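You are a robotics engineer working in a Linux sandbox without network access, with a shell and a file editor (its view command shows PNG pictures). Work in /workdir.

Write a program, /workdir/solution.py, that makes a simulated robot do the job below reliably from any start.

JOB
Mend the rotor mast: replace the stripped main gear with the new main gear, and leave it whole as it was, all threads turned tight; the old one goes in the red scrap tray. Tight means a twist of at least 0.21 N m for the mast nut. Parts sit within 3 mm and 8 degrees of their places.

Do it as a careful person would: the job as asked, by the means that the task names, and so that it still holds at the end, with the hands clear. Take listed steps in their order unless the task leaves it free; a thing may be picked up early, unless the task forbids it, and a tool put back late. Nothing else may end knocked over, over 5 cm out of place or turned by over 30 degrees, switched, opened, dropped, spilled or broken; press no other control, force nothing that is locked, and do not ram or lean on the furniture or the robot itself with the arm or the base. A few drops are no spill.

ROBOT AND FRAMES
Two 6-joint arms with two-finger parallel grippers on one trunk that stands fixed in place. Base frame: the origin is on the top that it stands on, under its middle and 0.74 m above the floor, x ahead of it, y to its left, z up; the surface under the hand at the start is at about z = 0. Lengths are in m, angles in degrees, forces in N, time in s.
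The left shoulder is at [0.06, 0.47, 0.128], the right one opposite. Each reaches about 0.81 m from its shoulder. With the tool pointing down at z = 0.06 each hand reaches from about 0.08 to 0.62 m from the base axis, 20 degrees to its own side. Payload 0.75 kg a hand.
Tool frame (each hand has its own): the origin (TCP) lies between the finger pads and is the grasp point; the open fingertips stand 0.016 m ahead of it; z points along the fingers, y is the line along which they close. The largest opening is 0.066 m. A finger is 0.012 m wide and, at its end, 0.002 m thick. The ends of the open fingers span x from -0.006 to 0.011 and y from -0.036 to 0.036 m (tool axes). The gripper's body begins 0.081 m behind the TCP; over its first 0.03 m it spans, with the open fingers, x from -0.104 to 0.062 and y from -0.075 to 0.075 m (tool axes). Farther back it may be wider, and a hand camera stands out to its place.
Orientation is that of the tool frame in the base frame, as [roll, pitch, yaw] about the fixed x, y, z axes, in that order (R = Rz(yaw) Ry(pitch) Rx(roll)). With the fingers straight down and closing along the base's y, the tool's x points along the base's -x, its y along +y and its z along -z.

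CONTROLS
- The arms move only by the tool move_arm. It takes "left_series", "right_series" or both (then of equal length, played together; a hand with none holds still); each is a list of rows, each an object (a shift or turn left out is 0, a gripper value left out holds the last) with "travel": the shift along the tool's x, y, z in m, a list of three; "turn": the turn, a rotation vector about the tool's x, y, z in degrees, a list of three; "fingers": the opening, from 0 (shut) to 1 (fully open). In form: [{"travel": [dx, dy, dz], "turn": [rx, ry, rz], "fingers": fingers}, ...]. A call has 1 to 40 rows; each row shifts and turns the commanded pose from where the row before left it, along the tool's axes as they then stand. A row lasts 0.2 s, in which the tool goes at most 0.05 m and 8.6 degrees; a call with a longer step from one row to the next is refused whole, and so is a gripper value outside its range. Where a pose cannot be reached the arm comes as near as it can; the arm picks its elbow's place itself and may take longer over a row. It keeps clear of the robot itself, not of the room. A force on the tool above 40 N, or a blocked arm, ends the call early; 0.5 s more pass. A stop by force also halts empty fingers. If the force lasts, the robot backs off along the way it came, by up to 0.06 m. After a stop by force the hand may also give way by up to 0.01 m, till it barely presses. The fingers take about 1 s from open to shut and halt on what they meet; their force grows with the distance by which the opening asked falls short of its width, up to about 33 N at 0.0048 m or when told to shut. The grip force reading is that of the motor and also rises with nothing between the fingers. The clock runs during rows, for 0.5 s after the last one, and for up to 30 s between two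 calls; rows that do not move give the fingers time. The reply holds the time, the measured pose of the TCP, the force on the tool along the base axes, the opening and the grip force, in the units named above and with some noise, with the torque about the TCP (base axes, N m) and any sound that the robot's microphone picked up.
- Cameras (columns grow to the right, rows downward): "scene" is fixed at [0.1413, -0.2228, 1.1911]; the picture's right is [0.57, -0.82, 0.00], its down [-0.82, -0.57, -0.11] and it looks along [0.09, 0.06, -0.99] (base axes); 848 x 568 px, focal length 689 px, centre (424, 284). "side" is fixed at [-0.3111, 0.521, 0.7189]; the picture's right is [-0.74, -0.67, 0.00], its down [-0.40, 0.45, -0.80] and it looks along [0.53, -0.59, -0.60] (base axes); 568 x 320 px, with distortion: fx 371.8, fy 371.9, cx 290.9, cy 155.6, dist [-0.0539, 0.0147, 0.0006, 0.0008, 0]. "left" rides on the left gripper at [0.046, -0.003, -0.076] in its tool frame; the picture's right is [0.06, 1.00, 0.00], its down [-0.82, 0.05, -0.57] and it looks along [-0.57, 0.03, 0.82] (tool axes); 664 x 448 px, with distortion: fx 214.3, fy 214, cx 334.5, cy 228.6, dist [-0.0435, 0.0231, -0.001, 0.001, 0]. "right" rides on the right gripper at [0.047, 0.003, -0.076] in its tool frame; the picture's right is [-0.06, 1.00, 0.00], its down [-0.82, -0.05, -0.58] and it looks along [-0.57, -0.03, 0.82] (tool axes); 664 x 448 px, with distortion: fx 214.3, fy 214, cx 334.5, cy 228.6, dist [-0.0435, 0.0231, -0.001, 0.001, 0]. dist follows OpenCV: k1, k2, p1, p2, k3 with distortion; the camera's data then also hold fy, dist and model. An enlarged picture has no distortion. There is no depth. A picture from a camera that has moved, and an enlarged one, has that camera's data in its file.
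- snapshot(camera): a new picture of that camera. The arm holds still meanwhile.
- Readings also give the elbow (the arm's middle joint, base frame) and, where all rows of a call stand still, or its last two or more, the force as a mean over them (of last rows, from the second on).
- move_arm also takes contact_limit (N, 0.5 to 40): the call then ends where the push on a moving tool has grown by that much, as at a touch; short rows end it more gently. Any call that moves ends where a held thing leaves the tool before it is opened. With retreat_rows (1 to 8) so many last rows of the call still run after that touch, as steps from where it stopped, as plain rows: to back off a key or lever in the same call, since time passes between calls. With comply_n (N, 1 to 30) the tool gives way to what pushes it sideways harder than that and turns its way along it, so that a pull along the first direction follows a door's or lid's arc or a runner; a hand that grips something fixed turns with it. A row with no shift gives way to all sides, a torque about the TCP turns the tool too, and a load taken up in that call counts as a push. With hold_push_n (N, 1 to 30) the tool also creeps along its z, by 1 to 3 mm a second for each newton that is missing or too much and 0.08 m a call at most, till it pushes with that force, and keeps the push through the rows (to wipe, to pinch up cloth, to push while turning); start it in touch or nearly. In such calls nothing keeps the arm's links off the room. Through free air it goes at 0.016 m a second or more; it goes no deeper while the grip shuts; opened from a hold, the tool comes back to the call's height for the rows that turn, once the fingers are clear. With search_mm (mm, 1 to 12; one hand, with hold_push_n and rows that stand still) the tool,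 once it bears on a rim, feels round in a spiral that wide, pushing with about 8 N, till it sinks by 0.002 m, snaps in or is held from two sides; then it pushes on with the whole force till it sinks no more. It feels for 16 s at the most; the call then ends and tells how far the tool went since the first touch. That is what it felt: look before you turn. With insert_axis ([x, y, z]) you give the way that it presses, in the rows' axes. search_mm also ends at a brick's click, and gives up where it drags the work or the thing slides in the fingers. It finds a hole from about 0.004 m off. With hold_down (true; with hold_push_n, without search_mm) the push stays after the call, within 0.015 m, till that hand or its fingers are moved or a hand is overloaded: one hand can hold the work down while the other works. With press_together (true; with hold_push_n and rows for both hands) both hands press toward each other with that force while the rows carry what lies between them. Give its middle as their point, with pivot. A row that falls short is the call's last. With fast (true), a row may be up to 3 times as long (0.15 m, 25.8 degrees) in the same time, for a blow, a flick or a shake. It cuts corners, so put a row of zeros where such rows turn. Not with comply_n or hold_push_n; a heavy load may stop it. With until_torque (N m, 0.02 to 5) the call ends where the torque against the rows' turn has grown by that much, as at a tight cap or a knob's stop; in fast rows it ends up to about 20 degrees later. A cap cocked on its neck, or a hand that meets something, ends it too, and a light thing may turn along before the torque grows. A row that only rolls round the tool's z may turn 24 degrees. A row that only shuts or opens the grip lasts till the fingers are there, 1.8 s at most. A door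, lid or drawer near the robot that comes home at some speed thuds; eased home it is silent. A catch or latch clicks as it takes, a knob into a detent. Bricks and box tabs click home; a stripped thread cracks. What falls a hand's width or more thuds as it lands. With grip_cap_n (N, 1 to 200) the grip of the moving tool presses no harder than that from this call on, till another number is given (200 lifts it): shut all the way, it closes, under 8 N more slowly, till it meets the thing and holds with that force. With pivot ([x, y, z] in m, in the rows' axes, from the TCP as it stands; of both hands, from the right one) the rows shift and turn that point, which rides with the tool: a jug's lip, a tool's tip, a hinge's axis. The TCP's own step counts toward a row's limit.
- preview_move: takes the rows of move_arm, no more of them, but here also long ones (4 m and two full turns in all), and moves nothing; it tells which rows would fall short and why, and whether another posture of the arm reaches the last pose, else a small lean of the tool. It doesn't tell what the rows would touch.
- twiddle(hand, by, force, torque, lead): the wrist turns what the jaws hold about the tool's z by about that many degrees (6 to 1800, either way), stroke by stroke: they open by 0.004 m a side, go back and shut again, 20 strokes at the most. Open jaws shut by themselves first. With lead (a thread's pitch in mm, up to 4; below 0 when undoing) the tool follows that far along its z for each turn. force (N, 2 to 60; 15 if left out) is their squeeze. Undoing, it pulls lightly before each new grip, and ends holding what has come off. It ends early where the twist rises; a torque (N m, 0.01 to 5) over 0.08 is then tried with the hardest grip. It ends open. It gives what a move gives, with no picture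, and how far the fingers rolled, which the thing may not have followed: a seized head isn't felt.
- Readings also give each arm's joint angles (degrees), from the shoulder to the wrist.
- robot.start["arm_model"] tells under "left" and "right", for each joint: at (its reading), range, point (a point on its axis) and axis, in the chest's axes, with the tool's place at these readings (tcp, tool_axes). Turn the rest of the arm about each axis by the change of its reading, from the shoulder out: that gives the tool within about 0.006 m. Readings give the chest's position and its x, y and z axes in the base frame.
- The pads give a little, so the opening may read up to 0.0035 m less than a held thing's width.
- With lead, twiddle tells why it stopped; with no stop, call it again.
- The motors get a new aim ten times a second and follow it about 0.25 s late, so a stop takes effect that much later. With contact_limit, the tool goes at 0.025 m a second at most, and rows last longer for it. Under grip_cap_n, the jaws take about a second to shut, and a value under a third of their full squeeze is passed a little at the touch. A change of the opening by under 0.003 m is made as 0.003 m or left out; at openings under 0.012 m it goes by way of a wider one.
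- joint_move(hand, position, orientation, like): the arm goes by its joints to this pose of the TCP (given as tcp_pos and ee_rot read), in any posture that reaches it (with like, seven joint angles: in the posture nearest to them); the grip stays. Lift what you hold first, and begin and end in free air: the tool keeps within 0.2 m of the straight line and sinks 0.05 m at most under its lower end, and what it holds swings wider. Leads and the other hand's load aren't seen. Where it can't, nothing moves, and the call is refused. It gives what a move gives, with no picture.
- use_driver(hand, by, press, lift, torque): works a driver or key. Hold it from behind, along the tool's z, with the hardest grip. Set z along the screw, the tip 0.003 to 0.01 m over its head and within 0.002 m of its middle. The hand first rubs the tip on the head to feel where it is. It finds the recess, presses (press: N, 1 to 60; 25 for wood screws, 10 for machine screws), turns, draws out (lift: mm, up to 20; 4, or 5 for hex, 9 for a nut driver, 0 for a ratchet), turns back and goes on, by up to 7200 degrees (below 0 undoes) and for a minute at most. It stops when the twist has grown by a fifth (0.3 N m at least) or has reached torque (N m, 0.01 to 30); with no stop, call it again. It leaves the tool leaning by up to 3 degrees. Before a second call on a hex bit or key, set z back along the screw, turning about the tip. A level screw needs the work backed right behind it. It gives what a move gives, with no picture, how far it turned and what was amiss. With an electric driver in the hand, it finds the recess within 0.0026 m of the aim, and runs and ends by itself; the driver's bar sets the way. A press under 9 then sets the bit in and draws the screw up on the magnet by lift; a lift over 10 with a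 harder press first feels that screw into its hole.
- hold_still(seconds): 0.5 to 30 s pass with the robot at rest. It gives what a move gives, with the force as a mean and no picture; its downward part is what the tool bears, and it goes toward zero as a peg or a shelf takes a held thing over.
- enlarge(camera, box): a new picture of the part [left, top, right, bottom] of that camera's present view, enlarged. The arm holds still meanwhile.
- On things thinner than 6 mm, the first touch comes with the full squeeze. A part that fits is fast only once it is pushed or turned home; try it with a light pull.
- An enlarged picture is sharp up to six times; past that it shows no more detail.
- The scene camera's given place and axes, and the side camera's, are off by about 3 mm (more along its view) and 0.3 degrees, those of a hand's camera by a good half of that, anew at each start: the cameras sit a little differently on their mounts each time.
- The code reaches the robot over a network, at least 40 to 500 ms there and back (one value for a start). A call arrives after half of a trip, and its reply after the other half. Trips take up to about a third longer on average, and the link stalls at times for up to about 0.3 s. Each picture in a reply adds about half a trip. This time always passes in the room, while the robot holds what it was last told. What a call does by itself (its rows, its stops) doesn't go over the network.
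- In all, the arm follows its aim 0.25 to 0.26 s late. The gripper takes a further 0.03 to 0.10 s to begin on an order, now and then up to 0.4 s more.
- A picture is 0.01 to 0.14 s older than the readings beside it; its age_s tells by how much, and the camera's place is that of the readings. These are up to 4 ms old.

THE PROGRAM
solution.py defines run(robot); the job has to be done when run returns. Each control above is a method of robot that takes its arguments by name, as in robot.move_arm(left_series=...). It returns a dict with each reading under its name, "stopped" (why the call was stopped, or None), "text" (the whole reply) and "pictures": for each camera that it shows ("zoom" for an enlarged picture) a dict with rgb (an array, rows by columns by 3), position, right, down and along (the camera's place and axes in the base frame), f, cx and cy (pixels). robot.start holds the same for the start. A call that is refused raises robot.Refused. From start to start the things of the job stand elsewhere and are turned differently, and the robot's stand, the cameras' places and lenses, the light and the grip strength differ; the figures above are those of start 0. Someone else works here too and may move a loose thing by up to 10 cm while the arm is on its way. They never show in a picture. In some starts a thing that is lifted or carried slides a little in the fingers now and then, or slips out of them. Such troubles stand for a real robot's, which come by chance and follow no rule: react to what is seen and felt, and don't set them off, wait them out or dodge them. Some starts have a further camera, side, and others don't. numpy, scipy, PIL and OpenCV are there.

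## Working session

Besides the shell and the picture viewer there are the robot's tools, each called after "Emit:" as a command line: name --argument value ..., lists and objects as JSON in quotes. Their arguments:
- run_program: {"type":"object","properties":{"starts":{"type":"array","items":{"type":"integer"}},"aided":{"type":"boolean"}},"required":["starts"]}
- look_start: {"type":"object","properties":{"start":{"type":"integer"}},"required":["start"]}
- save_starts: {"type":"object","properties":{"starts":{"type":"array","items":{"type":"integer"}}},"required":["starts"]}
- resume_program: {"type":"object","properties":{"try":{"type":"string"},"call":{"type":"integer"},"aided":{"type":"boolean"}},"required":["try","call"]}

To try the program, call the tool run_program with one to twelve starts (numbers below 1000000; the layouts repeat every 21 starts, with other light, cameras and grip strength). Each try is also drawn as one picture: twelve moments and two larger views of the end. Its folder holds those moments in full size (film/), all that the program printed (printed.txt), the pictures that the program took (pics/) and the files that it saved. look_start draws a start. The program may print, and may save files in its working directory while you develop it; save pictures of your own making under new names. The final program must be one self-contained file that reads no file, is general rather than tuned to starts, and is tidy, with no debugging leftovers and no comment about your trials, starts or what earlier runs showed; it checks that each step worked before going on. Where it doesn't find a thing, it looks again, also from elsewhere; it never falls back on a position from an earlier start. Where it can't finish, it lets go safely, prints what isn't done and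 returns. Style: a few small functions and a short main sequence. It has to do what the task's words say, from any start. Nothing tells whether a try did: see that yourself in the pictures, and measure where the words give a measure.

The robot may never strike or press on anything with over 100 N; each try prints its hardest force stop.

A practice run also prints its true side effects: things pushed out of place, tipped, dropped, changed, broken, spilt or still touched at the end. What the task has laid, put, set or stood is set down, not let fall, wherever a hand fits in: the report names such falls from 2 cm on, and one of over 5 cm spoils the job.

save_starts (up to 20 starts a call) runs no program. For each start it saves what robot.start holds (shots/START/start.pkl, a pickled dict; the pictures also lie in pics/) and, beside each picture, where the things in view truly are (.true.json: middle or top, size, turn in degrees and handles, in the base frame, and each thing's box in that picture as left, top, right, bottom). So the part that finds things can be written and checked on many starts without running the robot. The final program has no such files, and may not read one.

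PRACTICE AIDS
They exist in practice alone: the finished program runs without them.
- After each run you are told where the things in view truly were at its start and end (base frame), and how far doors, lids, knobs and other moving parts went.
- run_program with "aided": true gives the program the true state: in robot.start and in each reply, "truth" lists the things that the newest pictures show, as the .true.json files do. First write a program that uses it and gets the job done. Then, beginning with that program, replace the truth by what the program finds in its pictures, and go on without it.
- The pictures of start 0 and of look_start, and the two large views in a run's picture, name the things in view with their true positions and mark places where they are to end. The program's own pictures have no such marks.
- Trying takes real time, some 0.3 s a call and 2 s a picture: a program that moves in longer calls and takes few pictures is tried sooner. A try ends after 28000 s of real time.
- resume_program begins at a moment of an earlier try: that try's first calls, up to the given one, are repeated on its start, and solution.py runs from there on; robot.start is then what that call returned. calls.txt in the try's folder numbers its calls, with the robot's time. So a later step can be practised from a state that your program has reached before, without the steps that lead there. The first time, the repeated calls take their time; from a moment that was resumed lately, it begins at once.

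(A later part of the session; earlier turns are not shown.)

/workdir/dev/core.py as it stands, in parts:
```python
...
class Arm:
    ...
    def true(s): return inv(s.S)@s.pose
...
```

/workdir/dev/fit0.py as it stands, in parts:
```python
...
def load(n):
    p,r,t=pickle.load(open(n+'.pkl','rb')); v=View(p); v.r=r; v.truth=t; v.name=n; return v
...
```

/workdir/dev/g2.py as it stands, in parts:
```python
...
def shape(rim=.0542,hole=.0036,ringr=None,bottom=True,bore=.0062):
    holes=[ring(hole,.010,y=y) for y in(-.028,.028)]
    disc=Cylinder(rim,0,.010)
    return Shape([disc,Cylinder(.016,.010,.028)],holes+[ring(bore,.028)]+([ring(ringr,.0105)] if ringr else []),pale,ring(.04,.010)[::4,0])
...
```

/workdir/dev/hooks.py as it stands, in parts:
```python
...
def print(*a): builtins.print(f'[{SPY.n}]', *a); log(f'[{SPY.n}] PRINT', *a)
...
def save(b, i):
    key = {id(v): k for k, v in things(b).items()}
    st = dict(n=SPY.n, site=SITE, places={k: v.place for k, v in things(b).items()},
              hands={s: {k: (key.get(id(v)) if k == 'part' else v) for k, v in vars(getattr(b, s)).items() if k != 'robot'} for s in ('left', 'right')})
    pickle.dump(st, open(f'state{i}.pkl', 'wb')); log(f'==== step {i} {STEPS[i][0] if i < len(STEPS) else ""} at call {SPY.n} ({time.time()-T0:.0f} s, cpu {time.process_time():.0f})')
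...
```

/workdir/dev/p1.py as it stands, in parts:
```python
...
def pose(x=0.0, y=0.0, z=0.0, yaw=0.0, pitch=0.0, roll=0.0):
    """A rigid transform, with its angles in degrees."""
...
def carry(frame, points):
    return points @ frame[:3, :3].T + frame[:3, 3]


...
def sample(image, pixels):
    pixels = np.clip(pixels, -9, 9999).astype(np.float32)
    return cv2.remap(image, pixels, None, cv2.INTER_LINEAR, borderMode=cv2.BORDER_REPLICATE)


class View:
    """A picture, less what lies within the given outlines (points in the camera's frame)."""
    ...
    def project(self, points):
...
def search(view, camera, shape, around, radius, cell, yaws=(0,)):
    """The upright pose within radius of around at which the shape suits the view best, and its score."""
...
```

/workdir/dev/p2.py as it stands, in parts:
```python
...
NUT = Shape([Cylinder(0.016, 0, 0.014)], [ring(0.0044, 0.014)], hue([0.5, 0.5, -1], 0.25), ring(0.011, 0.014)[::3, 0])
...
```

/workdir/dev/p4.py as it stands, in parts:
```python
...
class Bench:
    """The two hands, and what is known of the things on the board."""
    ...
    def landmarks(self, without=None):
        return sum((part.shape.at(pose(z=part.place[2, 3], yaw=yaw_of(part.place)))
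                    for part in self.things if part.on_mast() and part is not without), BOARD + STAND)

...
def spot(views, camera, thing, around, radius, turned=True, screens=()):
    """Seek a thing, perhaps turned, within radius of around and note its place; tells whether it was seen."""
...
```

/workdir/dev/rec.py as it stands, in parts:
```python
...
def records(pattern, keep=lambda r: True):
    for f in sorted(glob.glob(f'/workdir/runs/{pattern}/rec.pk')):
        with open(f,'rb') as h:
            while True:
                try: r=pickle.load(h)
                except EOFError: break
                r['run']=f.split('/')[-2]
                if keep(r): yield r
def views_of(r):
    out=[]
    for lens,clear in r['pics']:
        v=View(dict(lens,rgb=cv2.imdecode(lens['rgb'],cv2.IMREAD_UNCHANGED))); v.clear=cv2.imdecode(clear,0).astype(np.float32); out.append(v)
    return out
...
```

View /workdir/runs/031_start201/film.png

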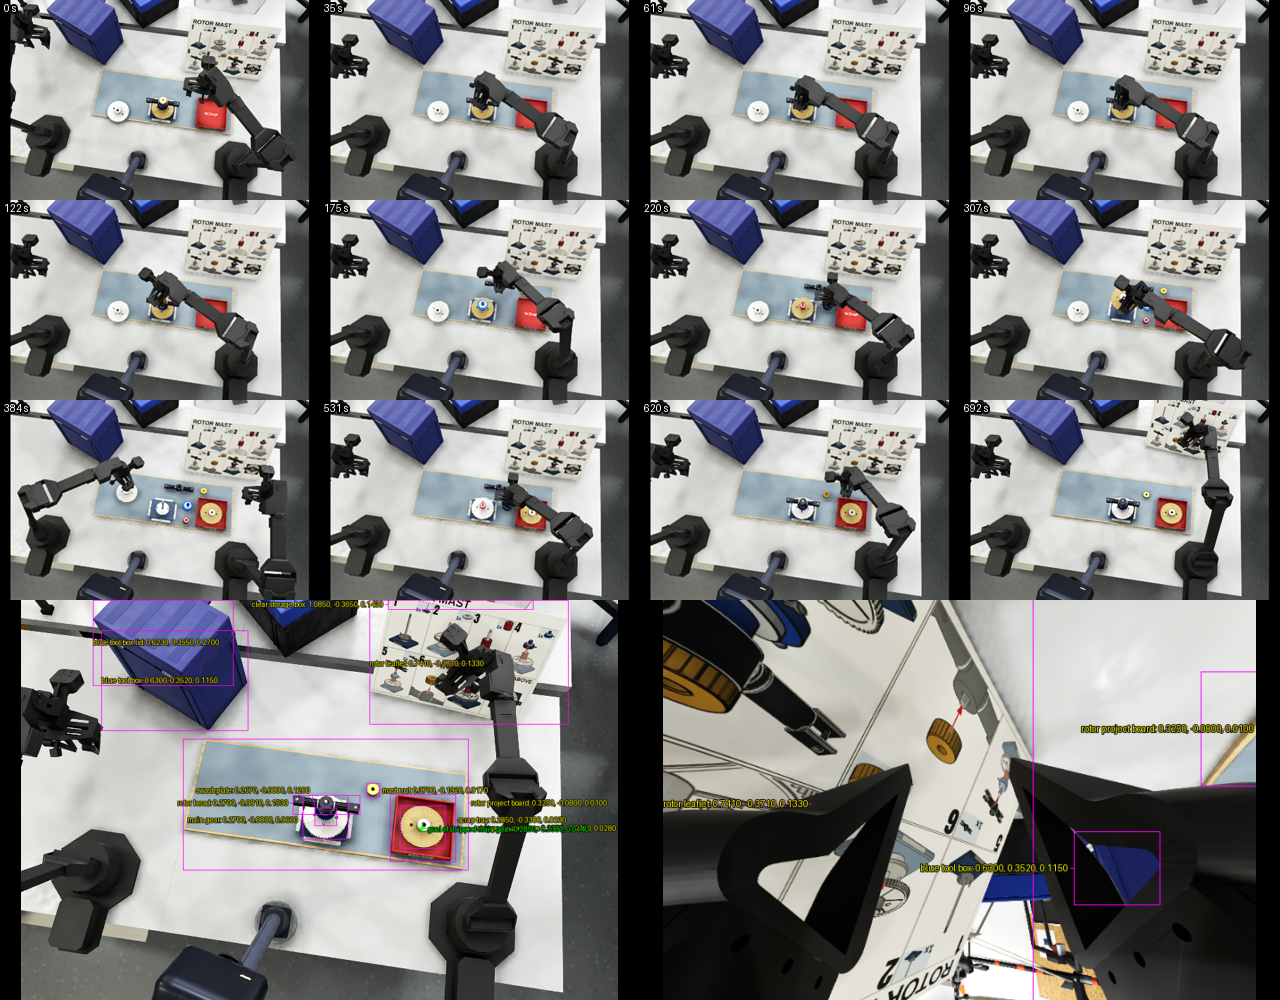

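```bash
cd /workdir && ls runs/031_start201/pics | grep png | tail -n 20; cat dev/hooks.py; ls dev
```

```text
380_zoom.png
392_right.png
393_zoom.png
396_right.png
402_right.png
403_zoom.png
413_right.png
414_zoom.png
423_right.png
424_zoom.png
427_right.png
431_right.png
432_zoom.png
441_right.png
445_scene.png
449_right.png
452_right.png
453_zoom.png
460_right.png
463_scene.png


# ---- dev hooks
import pickle, os, time, traceback, builtins
np.set_printoptions(precision=4, suppress=True, linewidth=220)
NAMES = {'stripped gear': 'stripped main gear', 'new gear': 'main gear'}
HALF = {'mast nut': .007, 'rotor head': .0145, 'swashplate': .018, 'bearing block': .014, 'stripped gear': .014, 'new gear': .014, 'scrap tray': .0125}
LOG = open('log.txt', 'w', buffering=1); REC = open('rec.pk', 'wb')
def log(*a): builtins.print(*a, file=LOG)
def print(*a): builtins.print(f'[{SPY.n}]', *a); log(f'[{SPY.n}] PRINT', *a)
class Spy:
    def __init__(s, robot): s.r = robot; s.n = 0; s.truth = {}; s.start = robot.start; s.Refused = robot.Refused; s.last = robot.start if 'left_tcp_pos' in robot.start else None; s.k = 0
    def __getattr__(s, name):
        def call(**k):
            t = time.time(); r = getattr(s.r, name)(**k); s.n += 1
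            a = TIMES.setdefault(name, [0, 0.0, 0]); a[0] += 1; a[1] += time.time() - t; a[2] += len(k.get('left_series', k.get('right_series', [])))
            if 'left_tcp_pos' in r: s.last = r
            if r.get('truth') is not None:
                tr = r['truth']; tr = tr['things'] if isinstance(tr, dict) else tr
                held = [NAMES.get(h.part.name, h.part.name) for h in (BENCH.left, BENCH.right) if h.part]
                for t in tr:
                    o = s.truth.get(t['name'])
                    if o and 'centre' in t and t['name'] not in held and not o['held'] and norm(np.subtract(o['centre'], t['centre'])) > .004:
                        log(f"[{s.n}] MOVED {t['name']} {o['centre']} (call {o['n']}) -> {t['centre']} yaw {o.get('yaw')}->{t.get('yaw')} tilt {t.get('tilt')}")
                    s.truth[t['name']] = dict(t, n=s.n, held=t['name'] in held)
            odd = [l for l in r['text'].split('\n') if name in ('move_arm', 'hold_still') and not l.startswith(('t:', 'left_', 'right_', 'chest', 'stopped')) and 'joints allow' not in l and l.strip()]
            if r.get('stopped') or odd: log(f'[{s.n}] !!', str(r.get('stopped'))[:90], ' | '.join(odd)[:200], [(h.side, (h.tool()[:3, 3] * 1000).round(), r[h.side + '_tcp_pos'], r[h.side + '_width']) for h in (BENCH.left, BENCH.right) if h.side + '_series' in k])
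            return r
        return call
SPY = BENCH = None; TIMES = {}
def D(A): return 'None' if A is None else f"{(A[:3,3]*1000).round(1)} y{yaw_of(A):.1f} l{lean_of(A):.1f}"
def vs_truth(name, A):
    t = SPY.truth.get(NAMES.get(name, name))
    if not t or t['n'] < SPY.n - 2 or A is None: return ''
    B = pose(*SITE) if SITE else BENCH.right.board
    c = carry(B @ A, np.array([-.004 * (name == 'swashplate'), 0, HALF[name]]))
    return f" |est-true {((c - t['centre'])*1000).round(1)} ty{t['yaw']+90:.1f} tt{t['tilt']}"
def record(kind, views, **k):
    pics = [(dict(v.lens, rgb=cv2.imencode('.png', v.lens['rgb'])[1]), cv2.imencode('.png', v.clear.astype(np.uint8))[1]) for v in views]
    pickle.dump(dict(kind=kind, n=SPY.n, pics=pics, site=SITE, truth={a: b for a, b in SPY.truth.items() if b['n'] >= SPY.n - 2}, places={a: b.place for a, b in things(BENCH).items()}, **k), REC); REC.flush()
SITE = None
LASTFIT = []
_fit, _search, _colour = fit, search, View.colour
def fit(views, shape, seen, doubt, screens=(), starts=6):
    r = _fit(views, shape, seen, doubt, screens, starts); LASTFIT[:] = [r[2], r[0], -1]
    SPY.k += 1
    if PICS:
        from PIL import Image
        view, frame = views[-1], seen(r[0]); im = view.lens['rgb'].copy()
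        X = carry(frame, shape.edges(inv(frame)[:3, 3])[:, 0])
        for u in view.project(X[view.shows(X, screens)]): cv2.circle(im, tuple(int(x) for x in np.round(u * 16)), 12, (255, 0, 255), -1, cv2.LINE_AA, 4)
        Image.fromarray(im).save(f'f{SPY.n:04d}_{SPY.k}.jpg', quality=88)
    return r
def search(*a, **k):
    r = _search(*a, **k); search.score = r[1]; return r
def colour(*a):
    r = _colour(*a); LASTFIT[2] = r; return r
View.colour = colour
def wrapm(cls, name, after):
    f = getattr(cls, name)
    def g(self, *a, **k):
        n0 = SPY.n; t0 = self.tool()
        r = f(self, *a, **k)
        after(self, r, n0, t0, *a, **k); return r
    setattr(cls, name, g)
def F(h): return SPY.last[h.side + '_wrist_force'] if SPY.last else ''
def E(e): return f"{(e[:3]*1000).round(1)} {np.degrees(e[3:]).round(1)}"
wrapm(Hand, 'locate', lambda h, r, n0, t0, *a: log(f'[{SPY.n}] look {r} s{LASTFIT[0]:.2f} shift {E(gap(t0, h.tool()))} at {(h.tool()[:3,3]*1000).round()}'))
wrapm(Hand, 'check_hold', lambda h, r, n0, t0, *a: log(f'[{SPY.n}] hold {r} {h.part.name} s{LASTFIT[0]:.2f} w{h.width} d {E(LASTFIT[1])} part {D(h.tool() @ h.hold)}' + vs_truth(h.part.name, h.tool() @ h.hold)))
wrapm(Hand, 'calibrate', lambda h, r, n0, t0: log(f'[{SPY.n}] calibrate s{LASTFIT[0]:.2f} {E(LASTFIT[1])} eye {(h.eye[:3,3]*1000).round(1)}'))
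wrapm(Hand, 'lower', lambda h, r, n0, t0, p: log(f'[{SPY.n}] lower x{SPY.n-n0} {r*1000:.1f} part {D(h.tool() @ h.hold)} F{F(h)}'))
wrapm(Arm, 'move', lambda h, r, n0, t0, g, *a, **k: VERBOSE and log(f'[{SPY.n}]   move x{SPY.n-n0} to {(g[:3,3]*1000).round()} err {E(gap(g, h.tool()))}'))
wrapm(Arm, 'glide', lambda h, r, n0, t0, g, *a, **k: VERBOSE > 1 and log(f'[{SPY.n}]     glide to {(g[:3,3]*1000).round()} err {E(gap(g, h.tool()))} F{F(h)}'))
wrapm(Arm, 'roll', lambda h, r, n0, t0, *a, **k: log(f'[{SPY.n}] roll {a[0]:.0f} {r} q6 {h.wrist():.1f} tw {h.twist:.2f} at {(h.tool()[:3,3]*1000).round(1)} w{h.width} F{F(h)}'))
_spot = spot
def spot(views, camera, thing, around, radius, *a, **k):
    if RECORD: record('spot', views, camera=camera, thing=thing.name, around=around, radius=radius)
    r = _spot(views, camera, thing, around, radius, *a, **k)
    log(f'[{SPY.n}] spot {thing.name} {r} r{radius} c{search.score:.2f} s{LASTFIT[0]:.2f} t{LASTFIT[2]:.2f} {D(thing.place)}' + vs_truth(thing.name, thing.place)); return r
def things(b): return {k: v for k, v in vars(b).items() if isinstance(v, Thing)}
def save(b, i):
    key = {id(v): k for k, v in things(b).items()}
    st = dict(n=SPY.n, site=SITE, places={k: v.place for k, v in things(b).items()},
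              hands={s: {k: (key.get(id(v)) if k == 'part' else v) for k, v in vars(getattr(b, s)).items() if k != 'robot'} for s in ('left', 'right')})
    pickle.dump(st, open(f'state{i}.pkl', 'wb')); log(f'==== step {i} {STEPS[i][0] if i < len(STEPS) else ""} at call {SPY.n} ({time.time()-T0:.0f} s, cpu {time.process_time():.0f})')
def run(robot):
    global SPY, BENCH, SITE, T0
    T0 = time.time(); SPY = Spy(robot); first = 0
    if RESUME:
        st = pickle.load(open(f'/workdir/runs/{RESUME[0]}/state{RESUME[1]}.pkl', 'rb')); first = RESUME[1]
        SPY.start = dict(pickle.load(open(f'/workdir/runs/{RESUME[0]}/start.pk', 'rb'))); SPY.n = st['n']; SITE = st['site']
    pickle.dump(dict(SPY.start), open('start.pk', 'wb'))
    b = BENCH = Bench(SPY)
    if RESUME:
        for k, v in st['places'].items(): getattr(b, k).place = v
        for s, v in st['hands'].items():
            h = getattr(b, s); vars(h).update(v); h.part = h.part and getattr(b, h.part)
    elif 'truth' in robot.start:
        tr = robot.start['truth']; tr = tr['things'] if isinstance(tr, dict) else tr
        SITE = [t['centre'][:2] for t in tr if t['name'] == 'mast stand'][0]
    try:
        for i, (name, step) in enumerate(STEPS):
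            if first <= i < LAST:
                save(b, i)
                if not persist(b, step): print('NOT DONE', name); return
        save(b, min(LAST, len(STEPS)))
        extra(b)
    except Exception as e: traceback.print_exc(file=LOG); print('FAILED', repr(e))
def extra(b): pass
RESUME, LAST, VERBOSE, PICS, RECORD = None, 99, 1, True, True
__pycache__
a.pkl
a.png
an1.py
an2.py
an3.py
an4.py
an5.py
an6.py
b.pkl
b.png
b1.pkl
b1.py
b2.py
build.sh
c.png
core.py
fit0.py
fit1.py
g1.pkl
g1.py
g2.py
g3.py
g4.pkl
g4.py
g5.py
g6.pkl
g6.py
g7.py
g8.py
g9.py
h1.py
hooks.py
k1.pkl
k1.py
k2.py
k3.py
k4.py
k5.pkl
k5.py
k6.py
k7.py
lay.py
lay2.py
lib.py
m0.png
m1.py
m12.png
m18.png
m2.py
m3.py
m6.png
mont.py
n1.py
near.py
o1.txt
o2.txt
old
p1.py
p2.py
p3.py
p4.py
plot.py
r1.py
rec.py
s1.py
s2.pkl
s2.py
s3.py
s4.py
s5.py
t1.py
t2.py
t3.py
vis.py
x1.py
```

```bash
cd /workdir && python - <<'E'
from PIL import Image, ImageDraw
P='runs/031_start201/pics/'
names=['427_right','431_right','432_zoom','441_right','445_scene','449_right','452_right','453_zoom','460_right']
W,H=664,448
M=Image.new('RGB',(W*3,H*3))
for i,n in enumerate(names):
    im=Image.open(P+n+'.png').convert('RGB').resize((W,H)); ImageDraw.Draw(im).text((5,5),n,fill=(255,0,0)); M.paste(im,(i%3*W,i//3*H))
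M.save('dev/a.png')
E
cat runs/031_start201/pics/441_right.json
```

```text
{"position": [0.3819, -0.3172, 0.2172], "right": [-0.8451, 0.5346, -0.0024], "down": [0.4462, 0.7077, 0.5478], "along": [0.2945, 0.4619, -0.8366], "f": 214.3, "cx": 334.5, "cy": 228.6, "fy": 214.0, "dist": [-0.0435, 0.0231, -0.001, 0.001, 0], "model": "radial", "age_s": 0.036}
```

View /workdir/dev/a.png

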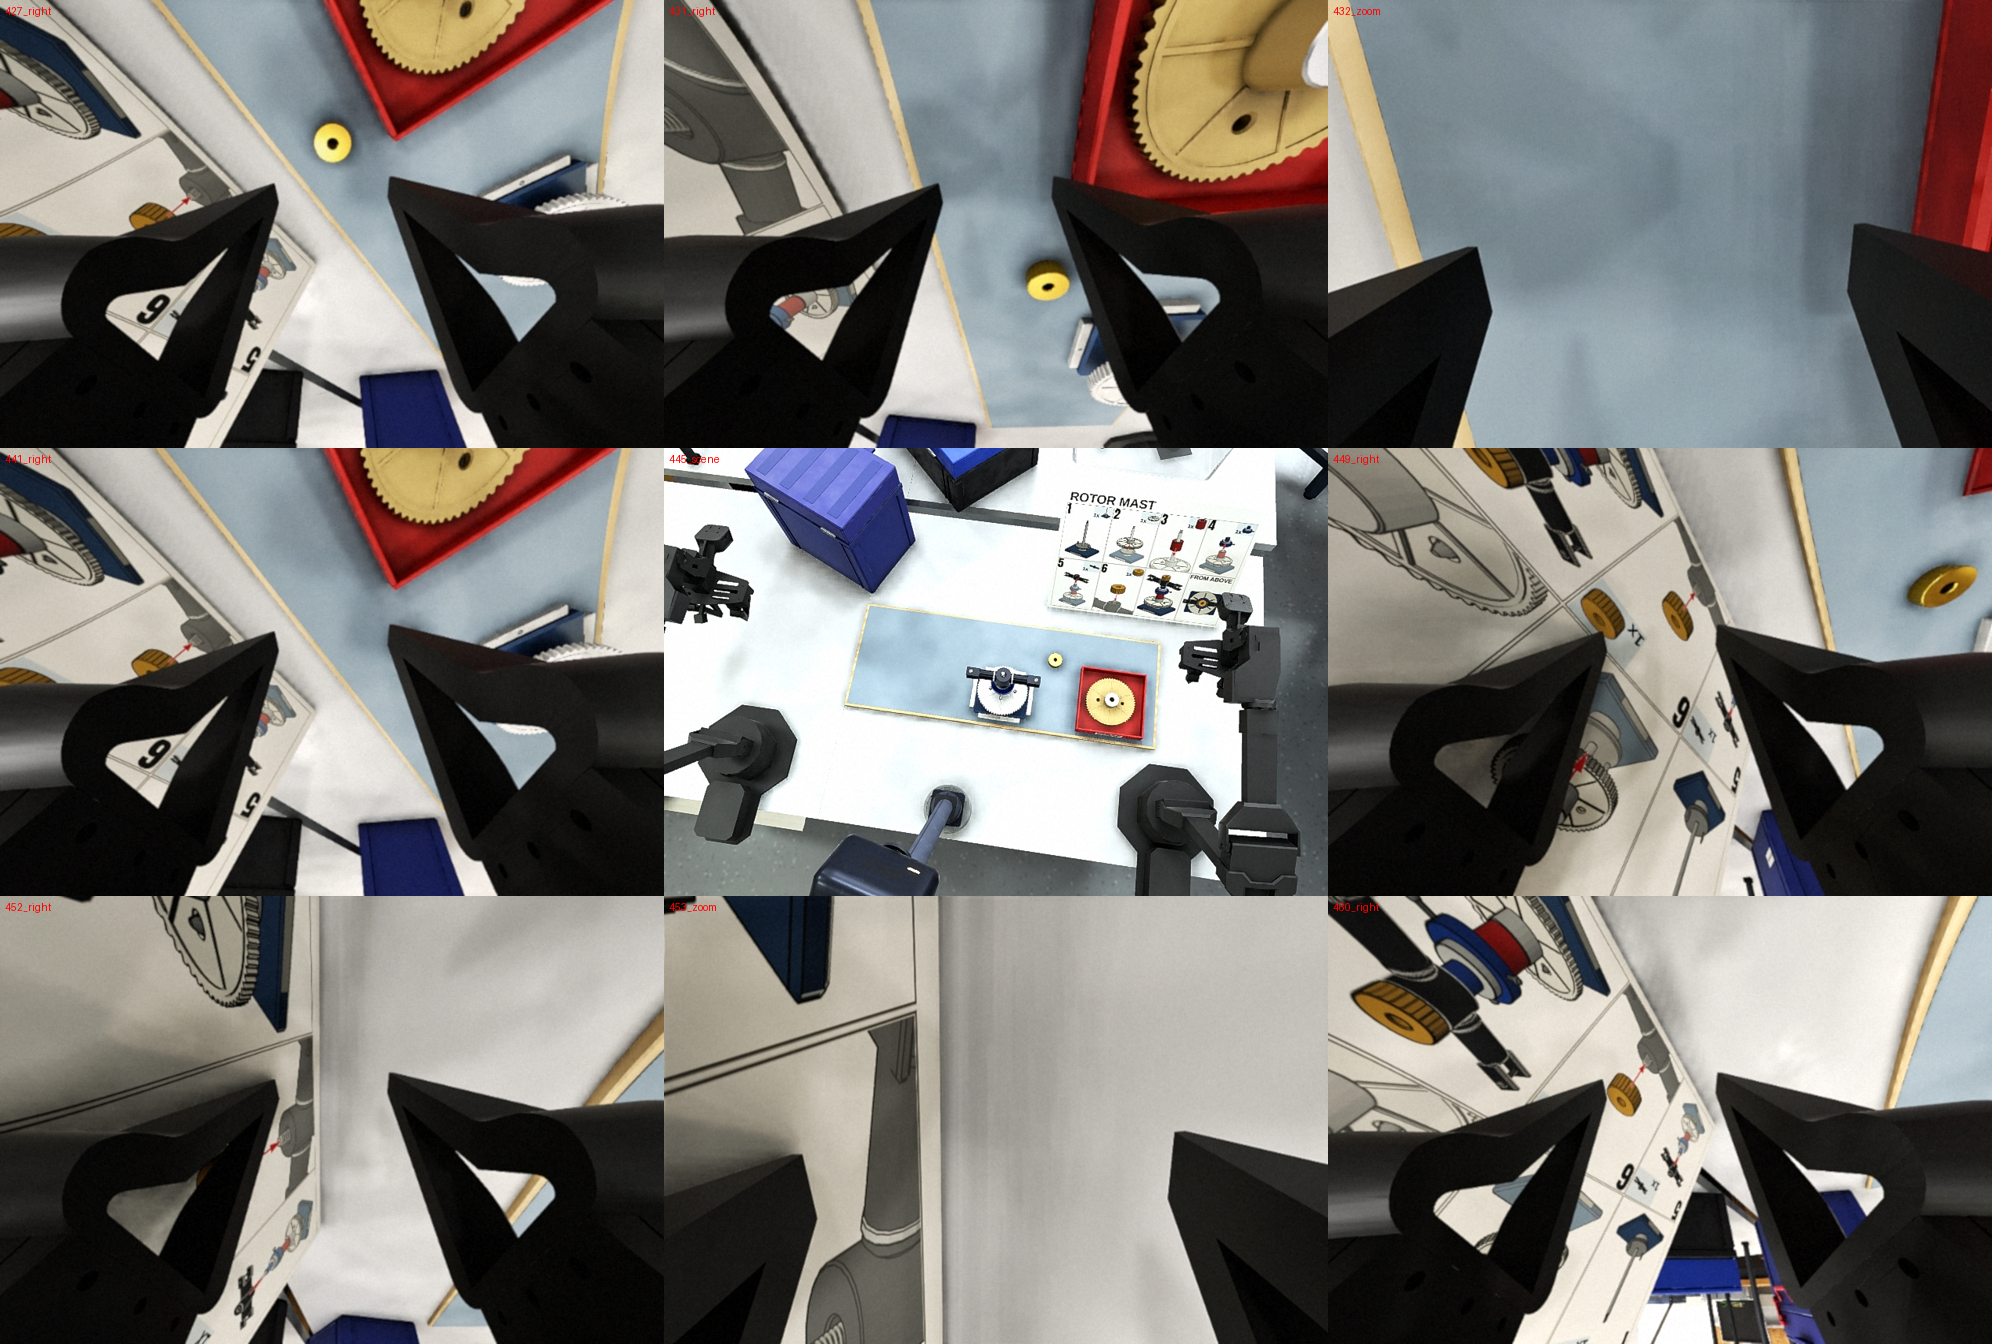

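```bash
cd /workdir && grep -h MOVED runs/0{19,2,3}*/log.txt 2>/dev/null | cut -c1-170 | awk 'NR<=70'; ls runs/031_start201/film; python - <<'E'
import json,glob
from PIL import Image
print(Image.open(sorted(glob.glob('/workdir/runs/031_start201/film/*.png'))[3]).size)
f=sorted(glob.glob('/workdir/shots/*/pics/*scene.true.json'))
print(len(f))
for t in json.load(open(f[0]))['things'] if isinstance(json.load(open(f[0])),dict) else json.load(open(f[0])):
    if 'leaflet' in t['name']: print(t)
E
```

```text
[252] MOVED main gear [0.338, 0.121, 0.024] (call 251) -> [0.383, 0.16, 0.024] yaw -91.0->-94.0 tilt 0
[243] MOVED main gear [0.34, 0.121, 0.024] (call 242) -> [0.306, 0.078, 0.024] yaw 90.0->89.0 tilt 0
[323] MOVED swashplate [0.309, -0.201, 0.028] (call 322) -> [0.348, -0.184, 0.028] yaw -180.0->-179.0 tilt 0
[354] MOVED rotor head [0.401, -0.15, 0.025] (call 353) -> [0.364, -0.072, 0.025] yaw -90.0->-102.0 tilt 0
[285] MOVED bearing block [0.231, -0.206, 0.024] (call 284) -> [0.251, -0.229, 0.024] yaw 179.0->-178.0 tilt 0
[248] MOVED main gear [0.34, 0.12, 0.024] (call 247) -> [0.284, 0.148, 0.024] yaw -89.0->-89.0 tilt 0
[354] MOVED rotor head [0.401, -0.15, 0.025] (call 353) -> [0.364, -0.072, 0.025] yaw -90.0->-102.0 tilt 0
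[243] MOVED main gear [0.186, 0.215, 0.023] (call 242) -> [0.099, 0.239, 0.014] yaw 94.0->86.0 tilt 0
[359] MOVED rotor head [0.399, -0.15, 0.025] (call 358) -> [0.415, -0.056, 0.025] yaw -90.0->-75.0 tilt 0
[156] MOVED swashplate [0.31, -0.2, 0.028] (call 155) -> [0.289, -0.21, 0.028] yaw -172.0->-168.0 tilt 0
00_0s.png
01_35s.png
02_61s.png
03_96s.png
04_122s.png
05_175s.png
06_220s.png
07_307s.png
08_384s.png
09_531s.png
10_620s.png
11_692s.png
(640, 400)
20
{'name': 'rotor leaflet', 'centre': [0.575, -0.415, 0.133], 'size': [0.42, 0.193, 0.265], 'yaw': -92.0, 'tilt': 0, 'foot_top_z': [0.0, 0.265], 'box': [532, 60, 848, 334]}
```

```bash
cd /workdir && python - <<'E'
import re,glob,collections,numpy as np
S=collections.defaultdict(list)
for f in glob.glob('runs/02[2-9]*/log.txt')+glob.glob('runs/030*/log.txt'):
    for l in open(f):
        m=re.search(r'spot (.+?) (True|False) r([\d.]+) c(-?[\d.]+) s([\d.]+) t(-?[\d.]+)',l)
        if m and float(m[3])>0.05: S[m[1],m[3],m[2]].append([float(m[i]) for i in (4,5,6)])
for k in sorted(S):
    a=np.array(S[k]); print(k,len(a),'c',np.percentile(a[:,0],[0,5,50]).round(2),'s',np.percentile(a[:,1],[0,5,50]).round(2),'t',np.percentile(a[:,2],[0,5,50]).round(2))
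E
cat dev/rec.py; cat dev/s5.py | head -60; grep -c . runs/030_start100/log.txt; ls runs/030_start100 | head -30; ls runs/030_start100/pics | grep scene
```

```text
('bearing block', '0.12', 'True') 40 c [0.9  0.93 0.94] s [0.83 0.84 0.89] t [1. 1. 1.]
('mast nut', '0.12', 'False') 1 c [0.42 0.42 0.42] s [0.8 0.8 0.8] t [0.37 0.37 0.37]
('mast nut', '0.12', 'True') 35 c [0.45 0.47 0.64] s [0.77 0.78 0.83] t [0.44 0.46 0.67]
('mast nut', '0.45', 'True') 1 c [0.87 0.87 0.87] s [0.91 0.91 0.91] t [1. 1. 1.]
('new gear', '0.12', 'True') 92 c [0.3  0.43 0.52] s [0.5  0.54 0.62] t [1. 1. 1.]
('new gear', '0.45', 'True') 36 c [0.62 0.62 0.68] s [0.66 0.68 0.73] t [1. 1. 1.]
('rotor head', '0.12', 'False') 2 c [0.13 0.13 0.14] s [0.33 0.33 0.33] t [-1. -1. -1.]
('rotor head', '0.12', 'True') 48 c [0.54 0.6  0.64] s [0.66 0.67 0.73] t [0.99 0.99 1.  ]
('rotor head', '0.45', 'True') 2 c [0.5 0.5 0.5] s [0.81 0.81 0.81] t [0.86 0.86 0.86]
('scrap tray', '0.12', 'True') 74 c [0.59 0.62 0.67] s [0.86 0.9  0.97] t [0.79 0.8  1.  ]
('scrap tray', '0.45', 'True') 36 c [0.87 0.88 0.89] s [0.89 0.91 0.95] t [1. 1. 1.]
('stripped gear', '0.12', 'True') 36 c [0.66 0.67 0.7 ] s [0.6  0.64 0.68] t [0.99 1.   1.  ]
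('swashplate', '0.12', 'True') 44 c [0.78 0.85 0.88] s [0.83 0.84 0.86] t [0.96 1.   1.  ]
from vis import *
import glob
def records(pattern, keep=lambda r: True):
    for f in sorted(glob.glob(f'/workdir/runs/{pattern}/rec.pk')):
        with open(f,'rb') as h:
            while True:
                try: r=pickle.load(h)
                except EOFError: break
                r['run']=f.split('/')[-2]
                if keep(r): yield r
def views_of(r):
    out=[]
    for lens,clear in r['pics']:
        v=View(dict(lens,rgb=cv2.imdecode(lens['rgb'],cv2.IMREAD_UNCHANGED))); v.clear=cv2.imdecode(clear,0).astype(np.float32); out.append(v)
    return out
def loadp(f):
    d=json.load(open(f.replace('.png','.json'))); d['rgb']=np.array(Image.open(f).convert('RGB')); return d
def rectify(view,frame,z,half=0.06,n=1000):
    s=np.linspace(-half,half,n); X,Y=np.meshgrid(s,-s)
    P=np.stack([X,Y,0*X+z],-1)
    return sample(view.lens['rgb'].astype(np.float32),view.project(carry(frame,P))).clip(0,255).astype(np.uint8)
from rec import *
import collections,sys,vis
NAMES = {'stripped gear': 'stripped main gear', 'new gear': 'main gear'}
HALF = {'mast nut': .007, 'rotor head': .0145, 'swashplate': .018, 'bearing block': .014, 'stripped gear': .014, 'new gear': .014, 'scrap tray': .0125}
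class R: start={'arm_model':{'left':0,'right':0}}
vis.Hand=lambda *a:None
if sys.argv[2]=='old':
    p=open('old/v028/p1.py').read(); exec(p[p.index('def fit('):p.index('def search(')],vars(vis))
_f=vis.fit; LAST=[0]
def g(*a,**k):
    r=_f(*a,**k); LAST[0]=r[2]; return r
vis.fit=g
B=Bench(R); T={t.name:t for t in B.things}
res=collections.defaultdict(list)
for r in records(sys.argv[1],lambda r:r['radius']<0.02 and (r['thing']!='mast nut' or r['radius']>.007 or r['n']%4==0)):
    t=r['truth'].get(NAMES.get(r['thing'],r['thing']))
    if not t or abs(np.array(t['centre'][:2])-r['site']-r['around'][:2,3]).max()>.015: continue
    V=views_of(r); th=T[r['thing']]
    for k,v in r['places'].items(): getattr(B,k).place=v
    far=r['camera'][2,3]>.25
    ok=vis.spot(V,r['camera'],th,r['around'],r['radius'],far,[(B.landmarks(th),inv(r['camera']))])
    key=(r['thing'],r['radius'])
    if not ok: print('fail',r['run'],r['n'],key); continue
    c=carry(th.place,np.array([-.004*(th.name=='swashplate'),0,HALF[th.name]]))+[*r['site'],0]
    res[key].append(np.r_[(c-t['centre'])*1000,wrap(yaw_of(th.place)-t['yaw']-90,th.period) if th.period else 0,lean_of(th.place)-t['tilt'],LAST[0]])
for k,v in sorted(res.items()):
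    v=np.array(v); print(k,len(v),'rms',np.sqrt((v[:,:5]**2).mean(0)).round(2),'max',abs(v[:,:5]).max(0).round(1),'sup',v[:,5].mean().round(3),v[:,5].min().round(2))
309
calls.txt
f0004_1.jpg
f0008_2.jpg
f0009_3.jpg
f0010_4.jpg
f0010_5.jpg
f0012_6.jpg
f0014_7.jpg
f0018_8.jpg
f0019_9.jpg
f0026_10.jpg
f0027_11.jpg
f0033_12.jpg
f0034_13.jpg
f0040_14.jpg
f0041_15.jpg
f0047_16.jpg
f0048_17.jpg
f0054_18.jpg
f0055_19.jpg
f0061_20.jpg
f0062_21.jpg
f0071_22.jpg
f0072_23.jpg
f0075_24.jpg
f0076_25.jpg
f0083_26.jpg
f0084_27.jpg
f0095_28.jpg
f0096_29.jpg
000_scene.json
000_scene.png
010_scene.json
010_scene.png
011_scene.json
011_scene.png
```

```bash
cd /workdir/dev && cat vis.py | head -20 && cat > u1.py <<'E'
from rec import *
import vis
tiles=[]
for r in records('0[23]*',lambda r:r['thing']=='mast nut' and 0.05<r['radius']<0.2):
    if not r['run'].startswith(('022','023','030')): continue
    v=views_of(r)[0]; t=r['truth'].get('mast nut')
    if not t: continue
    P=pose(*(np.array(t['centre'])-[*r['site'],0.007]))
    u=v.project(carry(inv(r['camera'])@P,np.array([[0,0,.014]])))[0].astype(int)
    c=v.lens['rgb'][max(u[1]-30,0):u[1]+30,max(u[0]-30,0):u[0]+30]
    if c.shape[:2]!=(60,60): continue
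    px=sample(v.image,v.project(carry(inv(r['camera'])@P,NUT.spots))[None])[0]
    mix=px@[.5,.5,-1]/(px.max(-1)+10)
    print(r['run'],r['n'],np.percentile(mix,[10,50,90]).round(2),np.median(px,0).round())
    tiles.append(cv2.resize(c,(150,150),interpolation=cv2.INTER_CUBIC))
while len(tiles)%10: tiles.append(0*tiles[0])
Image.fromarray(np.vstack([np.hstack(tiles[i:i+10]) for i in range(0,len(tiles),10)])).save('a.png')
E
python u1.py
```

```text
import pickle, json, time
from PIL import Image
import numpy as np
np.set_printoptions(precision=4,suppress=True,linewidth=200)
exec(open('/workdir/dev/p1.py').read()+open('/workdir/dev/p2.py').read()+open('/workdir/dev/p3.py').read()+open('/workdir/dev/p4.py').read())
def overlay(view,items,im=None,sc=1,screens=()):
    if im is None: im=cv2.resize(view.lens['rgb'],None,fx=sc,fy=sc,interpolation=cv2.INTER_CUBIC)
    for k,(shape,frame) in enumerate(items):
        E=shape.edges(inv(frame)[:3,3]); X=carry(frame,E[:,0]); X=X[view.shows(X,screens)]
        for u in view.project(X): cv2.circle(im,tuple(int(x) for x in np.round(((u+.5)*sc-.5)*16)),14,[(255,0,255),(0,255,0),(0,255,255),(255,128,0)][k%4],-1,cv2.LINE_AA,4)
    return im
def mont(ims,n,out='/workdir/dev/b.png'):
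    w=max(i.shape[1] for i in ims);h=max(i.shape[0] for i in ims)
    W=Image.new('RGB',(w*n,h*((len(ims)+n-1)//n)))
    for k,i in enumerate(ims): W.paste(Image.fromarray(np.ascontiguousarray(i)),(w*(k%n),h*(k//n)))
    W.save(out)
022_start0 374 [0.18 0.49 0.61] [255. 255. 126.]
022_start10 443 [0.12 0.39 0.54] [251. 253. 151.]
022_start10 450 [0.12 0.45 0.54] [248. 247. 131.]
022_start11 410 [0.18 0.48 0.6 ] [255. 254. 129.]
022_start15 531 [0.18 0.4  0.51] [255. 255. 148.]
022_start17 428 [0.13 0.41 0.53] [255. 255. 146.]
022_start19 392 [0.21 0.45 0.54] [255. 253. 136.]
022_start2 383 [0.16 0.39 0.55] [255. 255. 151.]
022_start3 498 [0.47 0.58 0.6 ] [255. 233.  91.]
022_start5 430 [0.2  0.43 0.55] [222. 229. 122.]
022_start6 425 [0.15 0.43 0.59] [255. 255. 139.]
022_start8 469 [0.21 0.5  0.56] [254. 251. 121.]
022_start9 445 [0.3  0.51 0.59] [254. 254. 119.]
023_start12 385 [0.29 0.56 0.6 ] [252. 247. 104.]
023_start13 395 [0.09 0.39 0.52] [255. 255. 153.]
023_start14 395 [0.25 0.51 0.57] [252. 240. 112.]
023_start16 586 [0.13 0.39 0.54] [254. 254. 152.]
023_start18 440 [0.28 0.55 0.6 ] [243. 226.  96.]
023_start22 386 [0.42 0.56 0.62] [253. 235.  96.]
023_start24 416 [0.17 0.39 0.56] [231. 225. 134.]
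023_start25 390 [0.24 0.5  0.57] [254. 245. 118.]
023_start31 397 [0.19 0.51 0.59] [254. 252. 119.]
023_start36 388 [0.3  0.54 0.58] [255. 250. 110.]
023_start50 429 [0.32 0.53 0.58] [209. 196.  85.]
030_start100 410 [0.34 0.51 0.58] [232. 217. 102.]
030_start101 385 [0.25 0.48 0.58] [244. 234. 118.]
030_start102 427 [0.44 0.56 0.59] [253. 228.  94.]
030_start103 448 [0.22 0.47 0.56] [219. 220. 111.]
030_start104 385 [0.21 0.45 0.56] [229. 231. 122.]
030_start105 381 [0.05 0.33 0.47] [254. 254. 168.]
030_start106 385 [0.21 0.4  0.54] [252. 254. 149.]
030_start107 380 [0.11 0.38 0.57] [255. 254. 155.]
030_start108 395 [0.   0.29 0.53] [255. 254. 178.]
030_start109 382 [0.36 0.56 0.61] [255. 249. 103.]
030_start110 403 [0.15 0.44 0.57] [254. 254. 139.]
030_start111 454 [0.09 0.43 0.54] [255. 254. 141.]
```

View /workdir/dev/a.png

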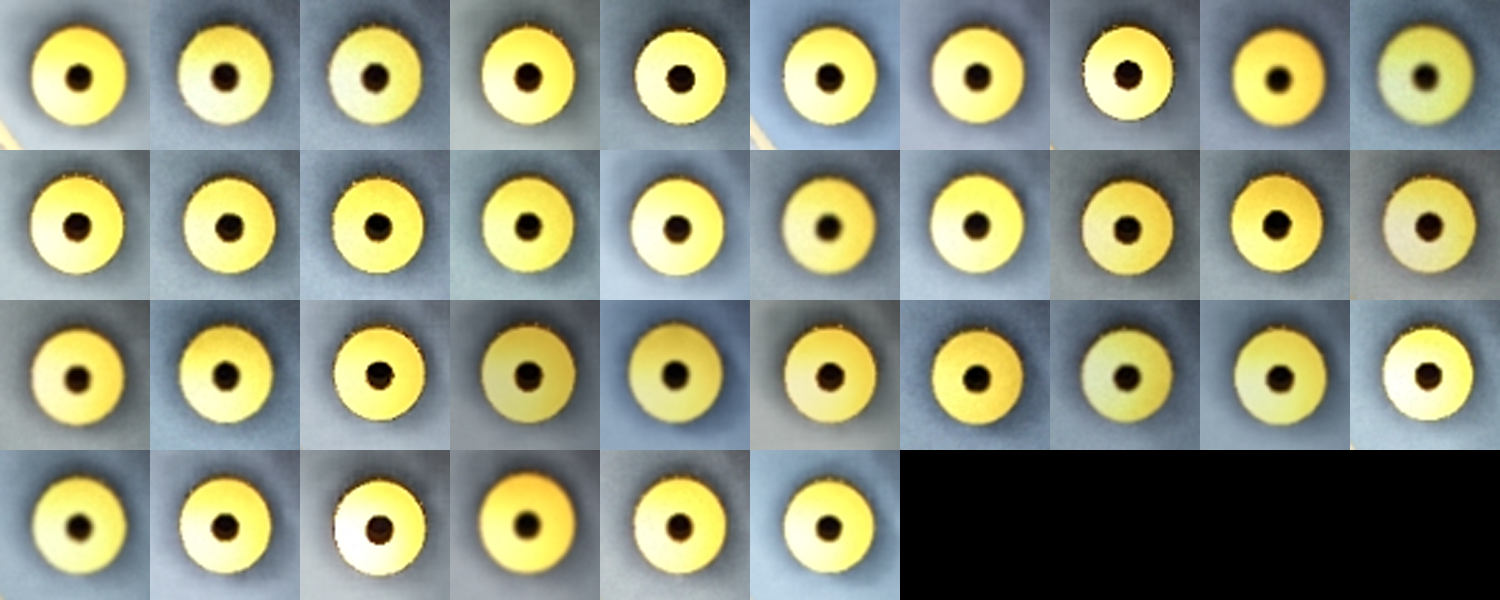

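```bash
cd /workdir/dev && nproc && cat > u2.py <<'E'
from rec import *
import collections,sys,vis
from multiprocessing import Pool
cv2.setNumThreads(1)
NAMES = {'stripped gear': 'stripped main gear', 'new gear': 'main gear'}
class R: start={'arm_model':{'left':0,'right':0}}
vis.Hand=lambda *a:None
LAST=[0,0,0,None]
_f,_c,_s=vis.fit,View.colour,vis.search
def g(*a,**k):
    r=_f(*a,**k); LAST[0]=r[2]; return r
def c(*a):
    r=_c(*a); LAST[1]=r; return r
def s(*a,**k):
    r=_s(*a,**k); LAST[2]=r[1]; LAST[3]=r[0]; return r
vis.fit,View.colour,vis.search=g,c,s
if len(sys.argv)>2: NUT.tint=eval(sys.argv[2])
def job(r):
    out=[]
    B=Bench(R); V=views_of(r)
    if r['around'][2,3]>0.03: return out
    for name in ('nut','head','swashplate','block','old_gear','new_gear'):
        if len(sys.argv)>2 and name!='nut': continue
        for k,v in r['places'].items(): getattr(B,k).place=v
        th=getattr(B,name); known=th.place; LAST[1]=-1
        around=pose(*r['around'][:2,3],0.01)
        ok=vis.spot(V,r['camera'],th,around,0.12,True,[(B.landmarks(th),inv(r['camera']))])
        p=LAST[3]
        t=r['truth'].get(NAMES.get(th.name,th.name))
        tp=np.array(t['centre'])-[*r['site'],0] if t else None if known is None else known[:3,3]
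        right=tp is not None and norm(tp[:2]-p[:2,3])<0.012 and tp[2]<0.05
        out.append((name,right,ok,LAST[0],LAST[1],LAST[2],r['run'],r['n'],p[:2,3].round(3)))
    return out
if __name__=='__main__':
    rs=list(records(sys.argv[1],lambda r:0.05<r['radius']<0.2))
    with Pool(4) as P: res=sum(P.map(job,rs,4),[])
    pickle.dump(res,open('u2.pkl','wb'))
    for name in ('nut','head','swashplate','block','old_gear','new_gear'):
        for right in (True,False):
            a=np.array([x[2:6] for x in res if x[0]==name and x[1]==right],float)
            if len(a): print(name,right,len(a),'accepted',int(a[:,0].sum()),'sup',np.percentile(a[:,1],[0,5,50,95,100]).round(2),'col',np.percentile(a[:,2],[0,5,50,95,100]).round(2),'score',np.percentile(a[:,3],[0,5,50,95,100]).round(2))
    for x in [x for x in res if x[2] and not x[1]][:40]: print(x[0],np.round(x[3:6],2),*x[6:])
E
time python u2.py '030*'
```

```text
2
nut True 31 accepted 30 sup [0.48 0.52 0.82 0.88 0.9 ] col [0.   0.53 1.   1.   1.  ] score [0.02 0.03 0.86 0.93 0.96]
nut False 86 accepted 2 sup [0.   0.   0.23 0.68 0.7 ] col [-1.   -1.   -1.    0.04  1.  ] score [0.   0.   0.22 0.37 0.39]
head True 30 accepted 30 sup [0.63 0.66 0.71 0.75 0.76] col [0.95 0.95 1.   1.   1.  ] score [0.23 0.24 0.29 0.66 0.67]
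head False 87 accepted 17 sup [0.24 0.3  0.38 0.44 0.48] col [-1.   -1.   -1.    0.64  0.8 ] score [0.02 0.03 0.1  0.17 0.18]
swashplate True 65 accepted 65 sup [0.65 0.72 0.81 0.87 0.89] col [0.79 0.81 0.88 1.   1.  ] score [0.24 0.27 0.41 0.89 0.9 ]
swashplate False 52 accepted 0 sup [0.   0.   0.13 0.36 0.37] col [-1. -1. -1. -1. -1.] score [0.   0.   0.   0.08 0.09]
block True 13 accepted 13 sup [0.84 0.84 0.88 0.9  0.91] col [1. 1. 1. 1. 1.] score [0.93 0.93 0.94 0.95 0.95]
block False 104 accepted 0 sup [0.   0.   0.21 0.37 0.52] col [-1.   -1.   -1.   -1.    0.07] score [0.   0.   0.21 0.27 0.3 ]
old_gear True 30 accepted 30 sup [0.52 0.53 0.66 0.71 0.72] col [0.99 1.   1.   1.   1.  ] score [0.21 0.22 0.67 0.7  0.7 ]
old_gear False 87 accepted 0 sup [0.06 0.08 0.27 0.44 0.64] col [-1.   -1.   -1.    0.21  0.3 ] score [0.01 0.01 0.1  0.22 0.24]
new_gear True 26 accepted 26 sup [0.52 0.53 0.61 0.67 0.67] col [1. 1. 1. 1. 1.] score [0.36 0.43 0.51 0.59 0.6 ]
new_gear False 91 accepted 27 sup [0.27 0.3  0.36 0.43 0.46] col [-1. -1. -1.  1.  1.] score [0.1  0.12 0.24 0.44 0.46]
head [0.44 0.54 0.1 ] 030_start100 308 [-0.035 -0.055]
nut [0.55 0.41 0.03] 030_start101 219 [-0.084  0.084]
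head [0.44 0.69 0.11] 030_start101 285 [-0.035 -0.055]
new_gear [0.4 1.  0.4] 030_start101 320 [ 0.04  -0.125]
new_gear [0.41 0.98 0.29] 030_start101 353 [ 0.129 -0.071]
head [0.4  0.6  0.16] 030_start102 175 [ 0.11  -0.152]
new_gear [0.4  0.72 0.14] 030_start102 175 [ 0.044 -0.129]
new_gear [0.4  0.55 0.13] 030_start102 203 [ 0.039 -0.134]
head [0.41 0.65 0.11] 030_start102 282 [-0.035 -0.055]
head [0.41 0.47 0.14] 030_start103 197 [ 0.118 -0.138]
new_gear [0.43 0.57 0.18] 030_start103 418 [ 0.129 -0.069]
head [0.43 0.62 0.1 ] 030_start104 282 [-0.034 -0.048]
new_gear [0.4  0.87 0.36] 030_start104 318 [ 0.039 -0.126]
new_gear [0.42 0.59 0.18] 030_start104 353 [ 0.129 -0.07 ]
head [0.43 0.6  0.15] 030_start105 176 [ 0.111 -0.15 ]
new_gear [0.41 1.   0.18] 030_start105 176 [ 0.044 -0.127]
head [0.41 0.6  0.16] 030_start105 204 [ 0.111 -0.151]
new_gear [0.4  0.96 0.14] 030_start105 204 [ 0.044 -0.13 ]
head [0.43 0.6  0.16] 030_start105 206 [ 0.112 -0.151]
head [0.48 0.55 0.1 ] 030_start105 281 [-0.035 -0.049]
new_gear [0.4  1.   0.44] 030_start105 281 [-0.041 -0.126]
new_gear [0.43 0.99 0.42] 030_start105 315 [ 0.04  -0.126]
nut [0.41 1.   0.27] 030_start107 203 [-0.015 -0.266]
new_gear [0.41 1.   0.19] 030_start107 205 [ 0.041 -0.127]
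head [0.44 0.51 0.09] 030_start107 281 [-0.035 -0.054]
new_gear [0.41 1.   0.4 ] 030_start107 315 [ 0.039 -0.127]
new_gear [0.45 0.88 0.27] 030_start107 348 [ 0.131 -0.068]
head [0.4  0.53 0.17] 030_start108 177 [ 0.111 -0.151]
new_gear [0.42 0.62 0.14] 030_start108 177 [ 0.037 -0.134]
new_gear [0.44 1.   0.2 ] 030_start108 206 [ 0.041 -0.127]
new_gear [0.43 1.   0.21] 030_start108 208 [ 0.041 -0.126]
head [0.47 0.8  0.13] 030_start108 297 [-0.035 -0.055]
new_gear [0.46 1.   0.41] 030_start108 332 [ 0.04  -0.124]
new_gear [0.43 0.88 0.27] 030_start108 364 [ 0.131 -0.07 ]
new_gear [0.4  0.9  0.26] 030_start109 350 [ 0.131 -0.069]
head [0.4  0.56 0.15] 030_start110 175 [ 0.11  -0.152]
new_gear [0.42 0.6  0.18] 030_start110 203 [ 0.042 -0.135]
new_gear [0.41 1.   0.21] 030_start110 205 [ 0.04  -0.127]
head [0.42 0.67 0.11] 030_start110 283 [-0.035 -0.054]
new_gear [0.44 0.96 0.28] 030_start110 354 [ 0.129 -0.07 ]
real	9m35.191s
user	18m28.314s
sys	0m7.246s
```

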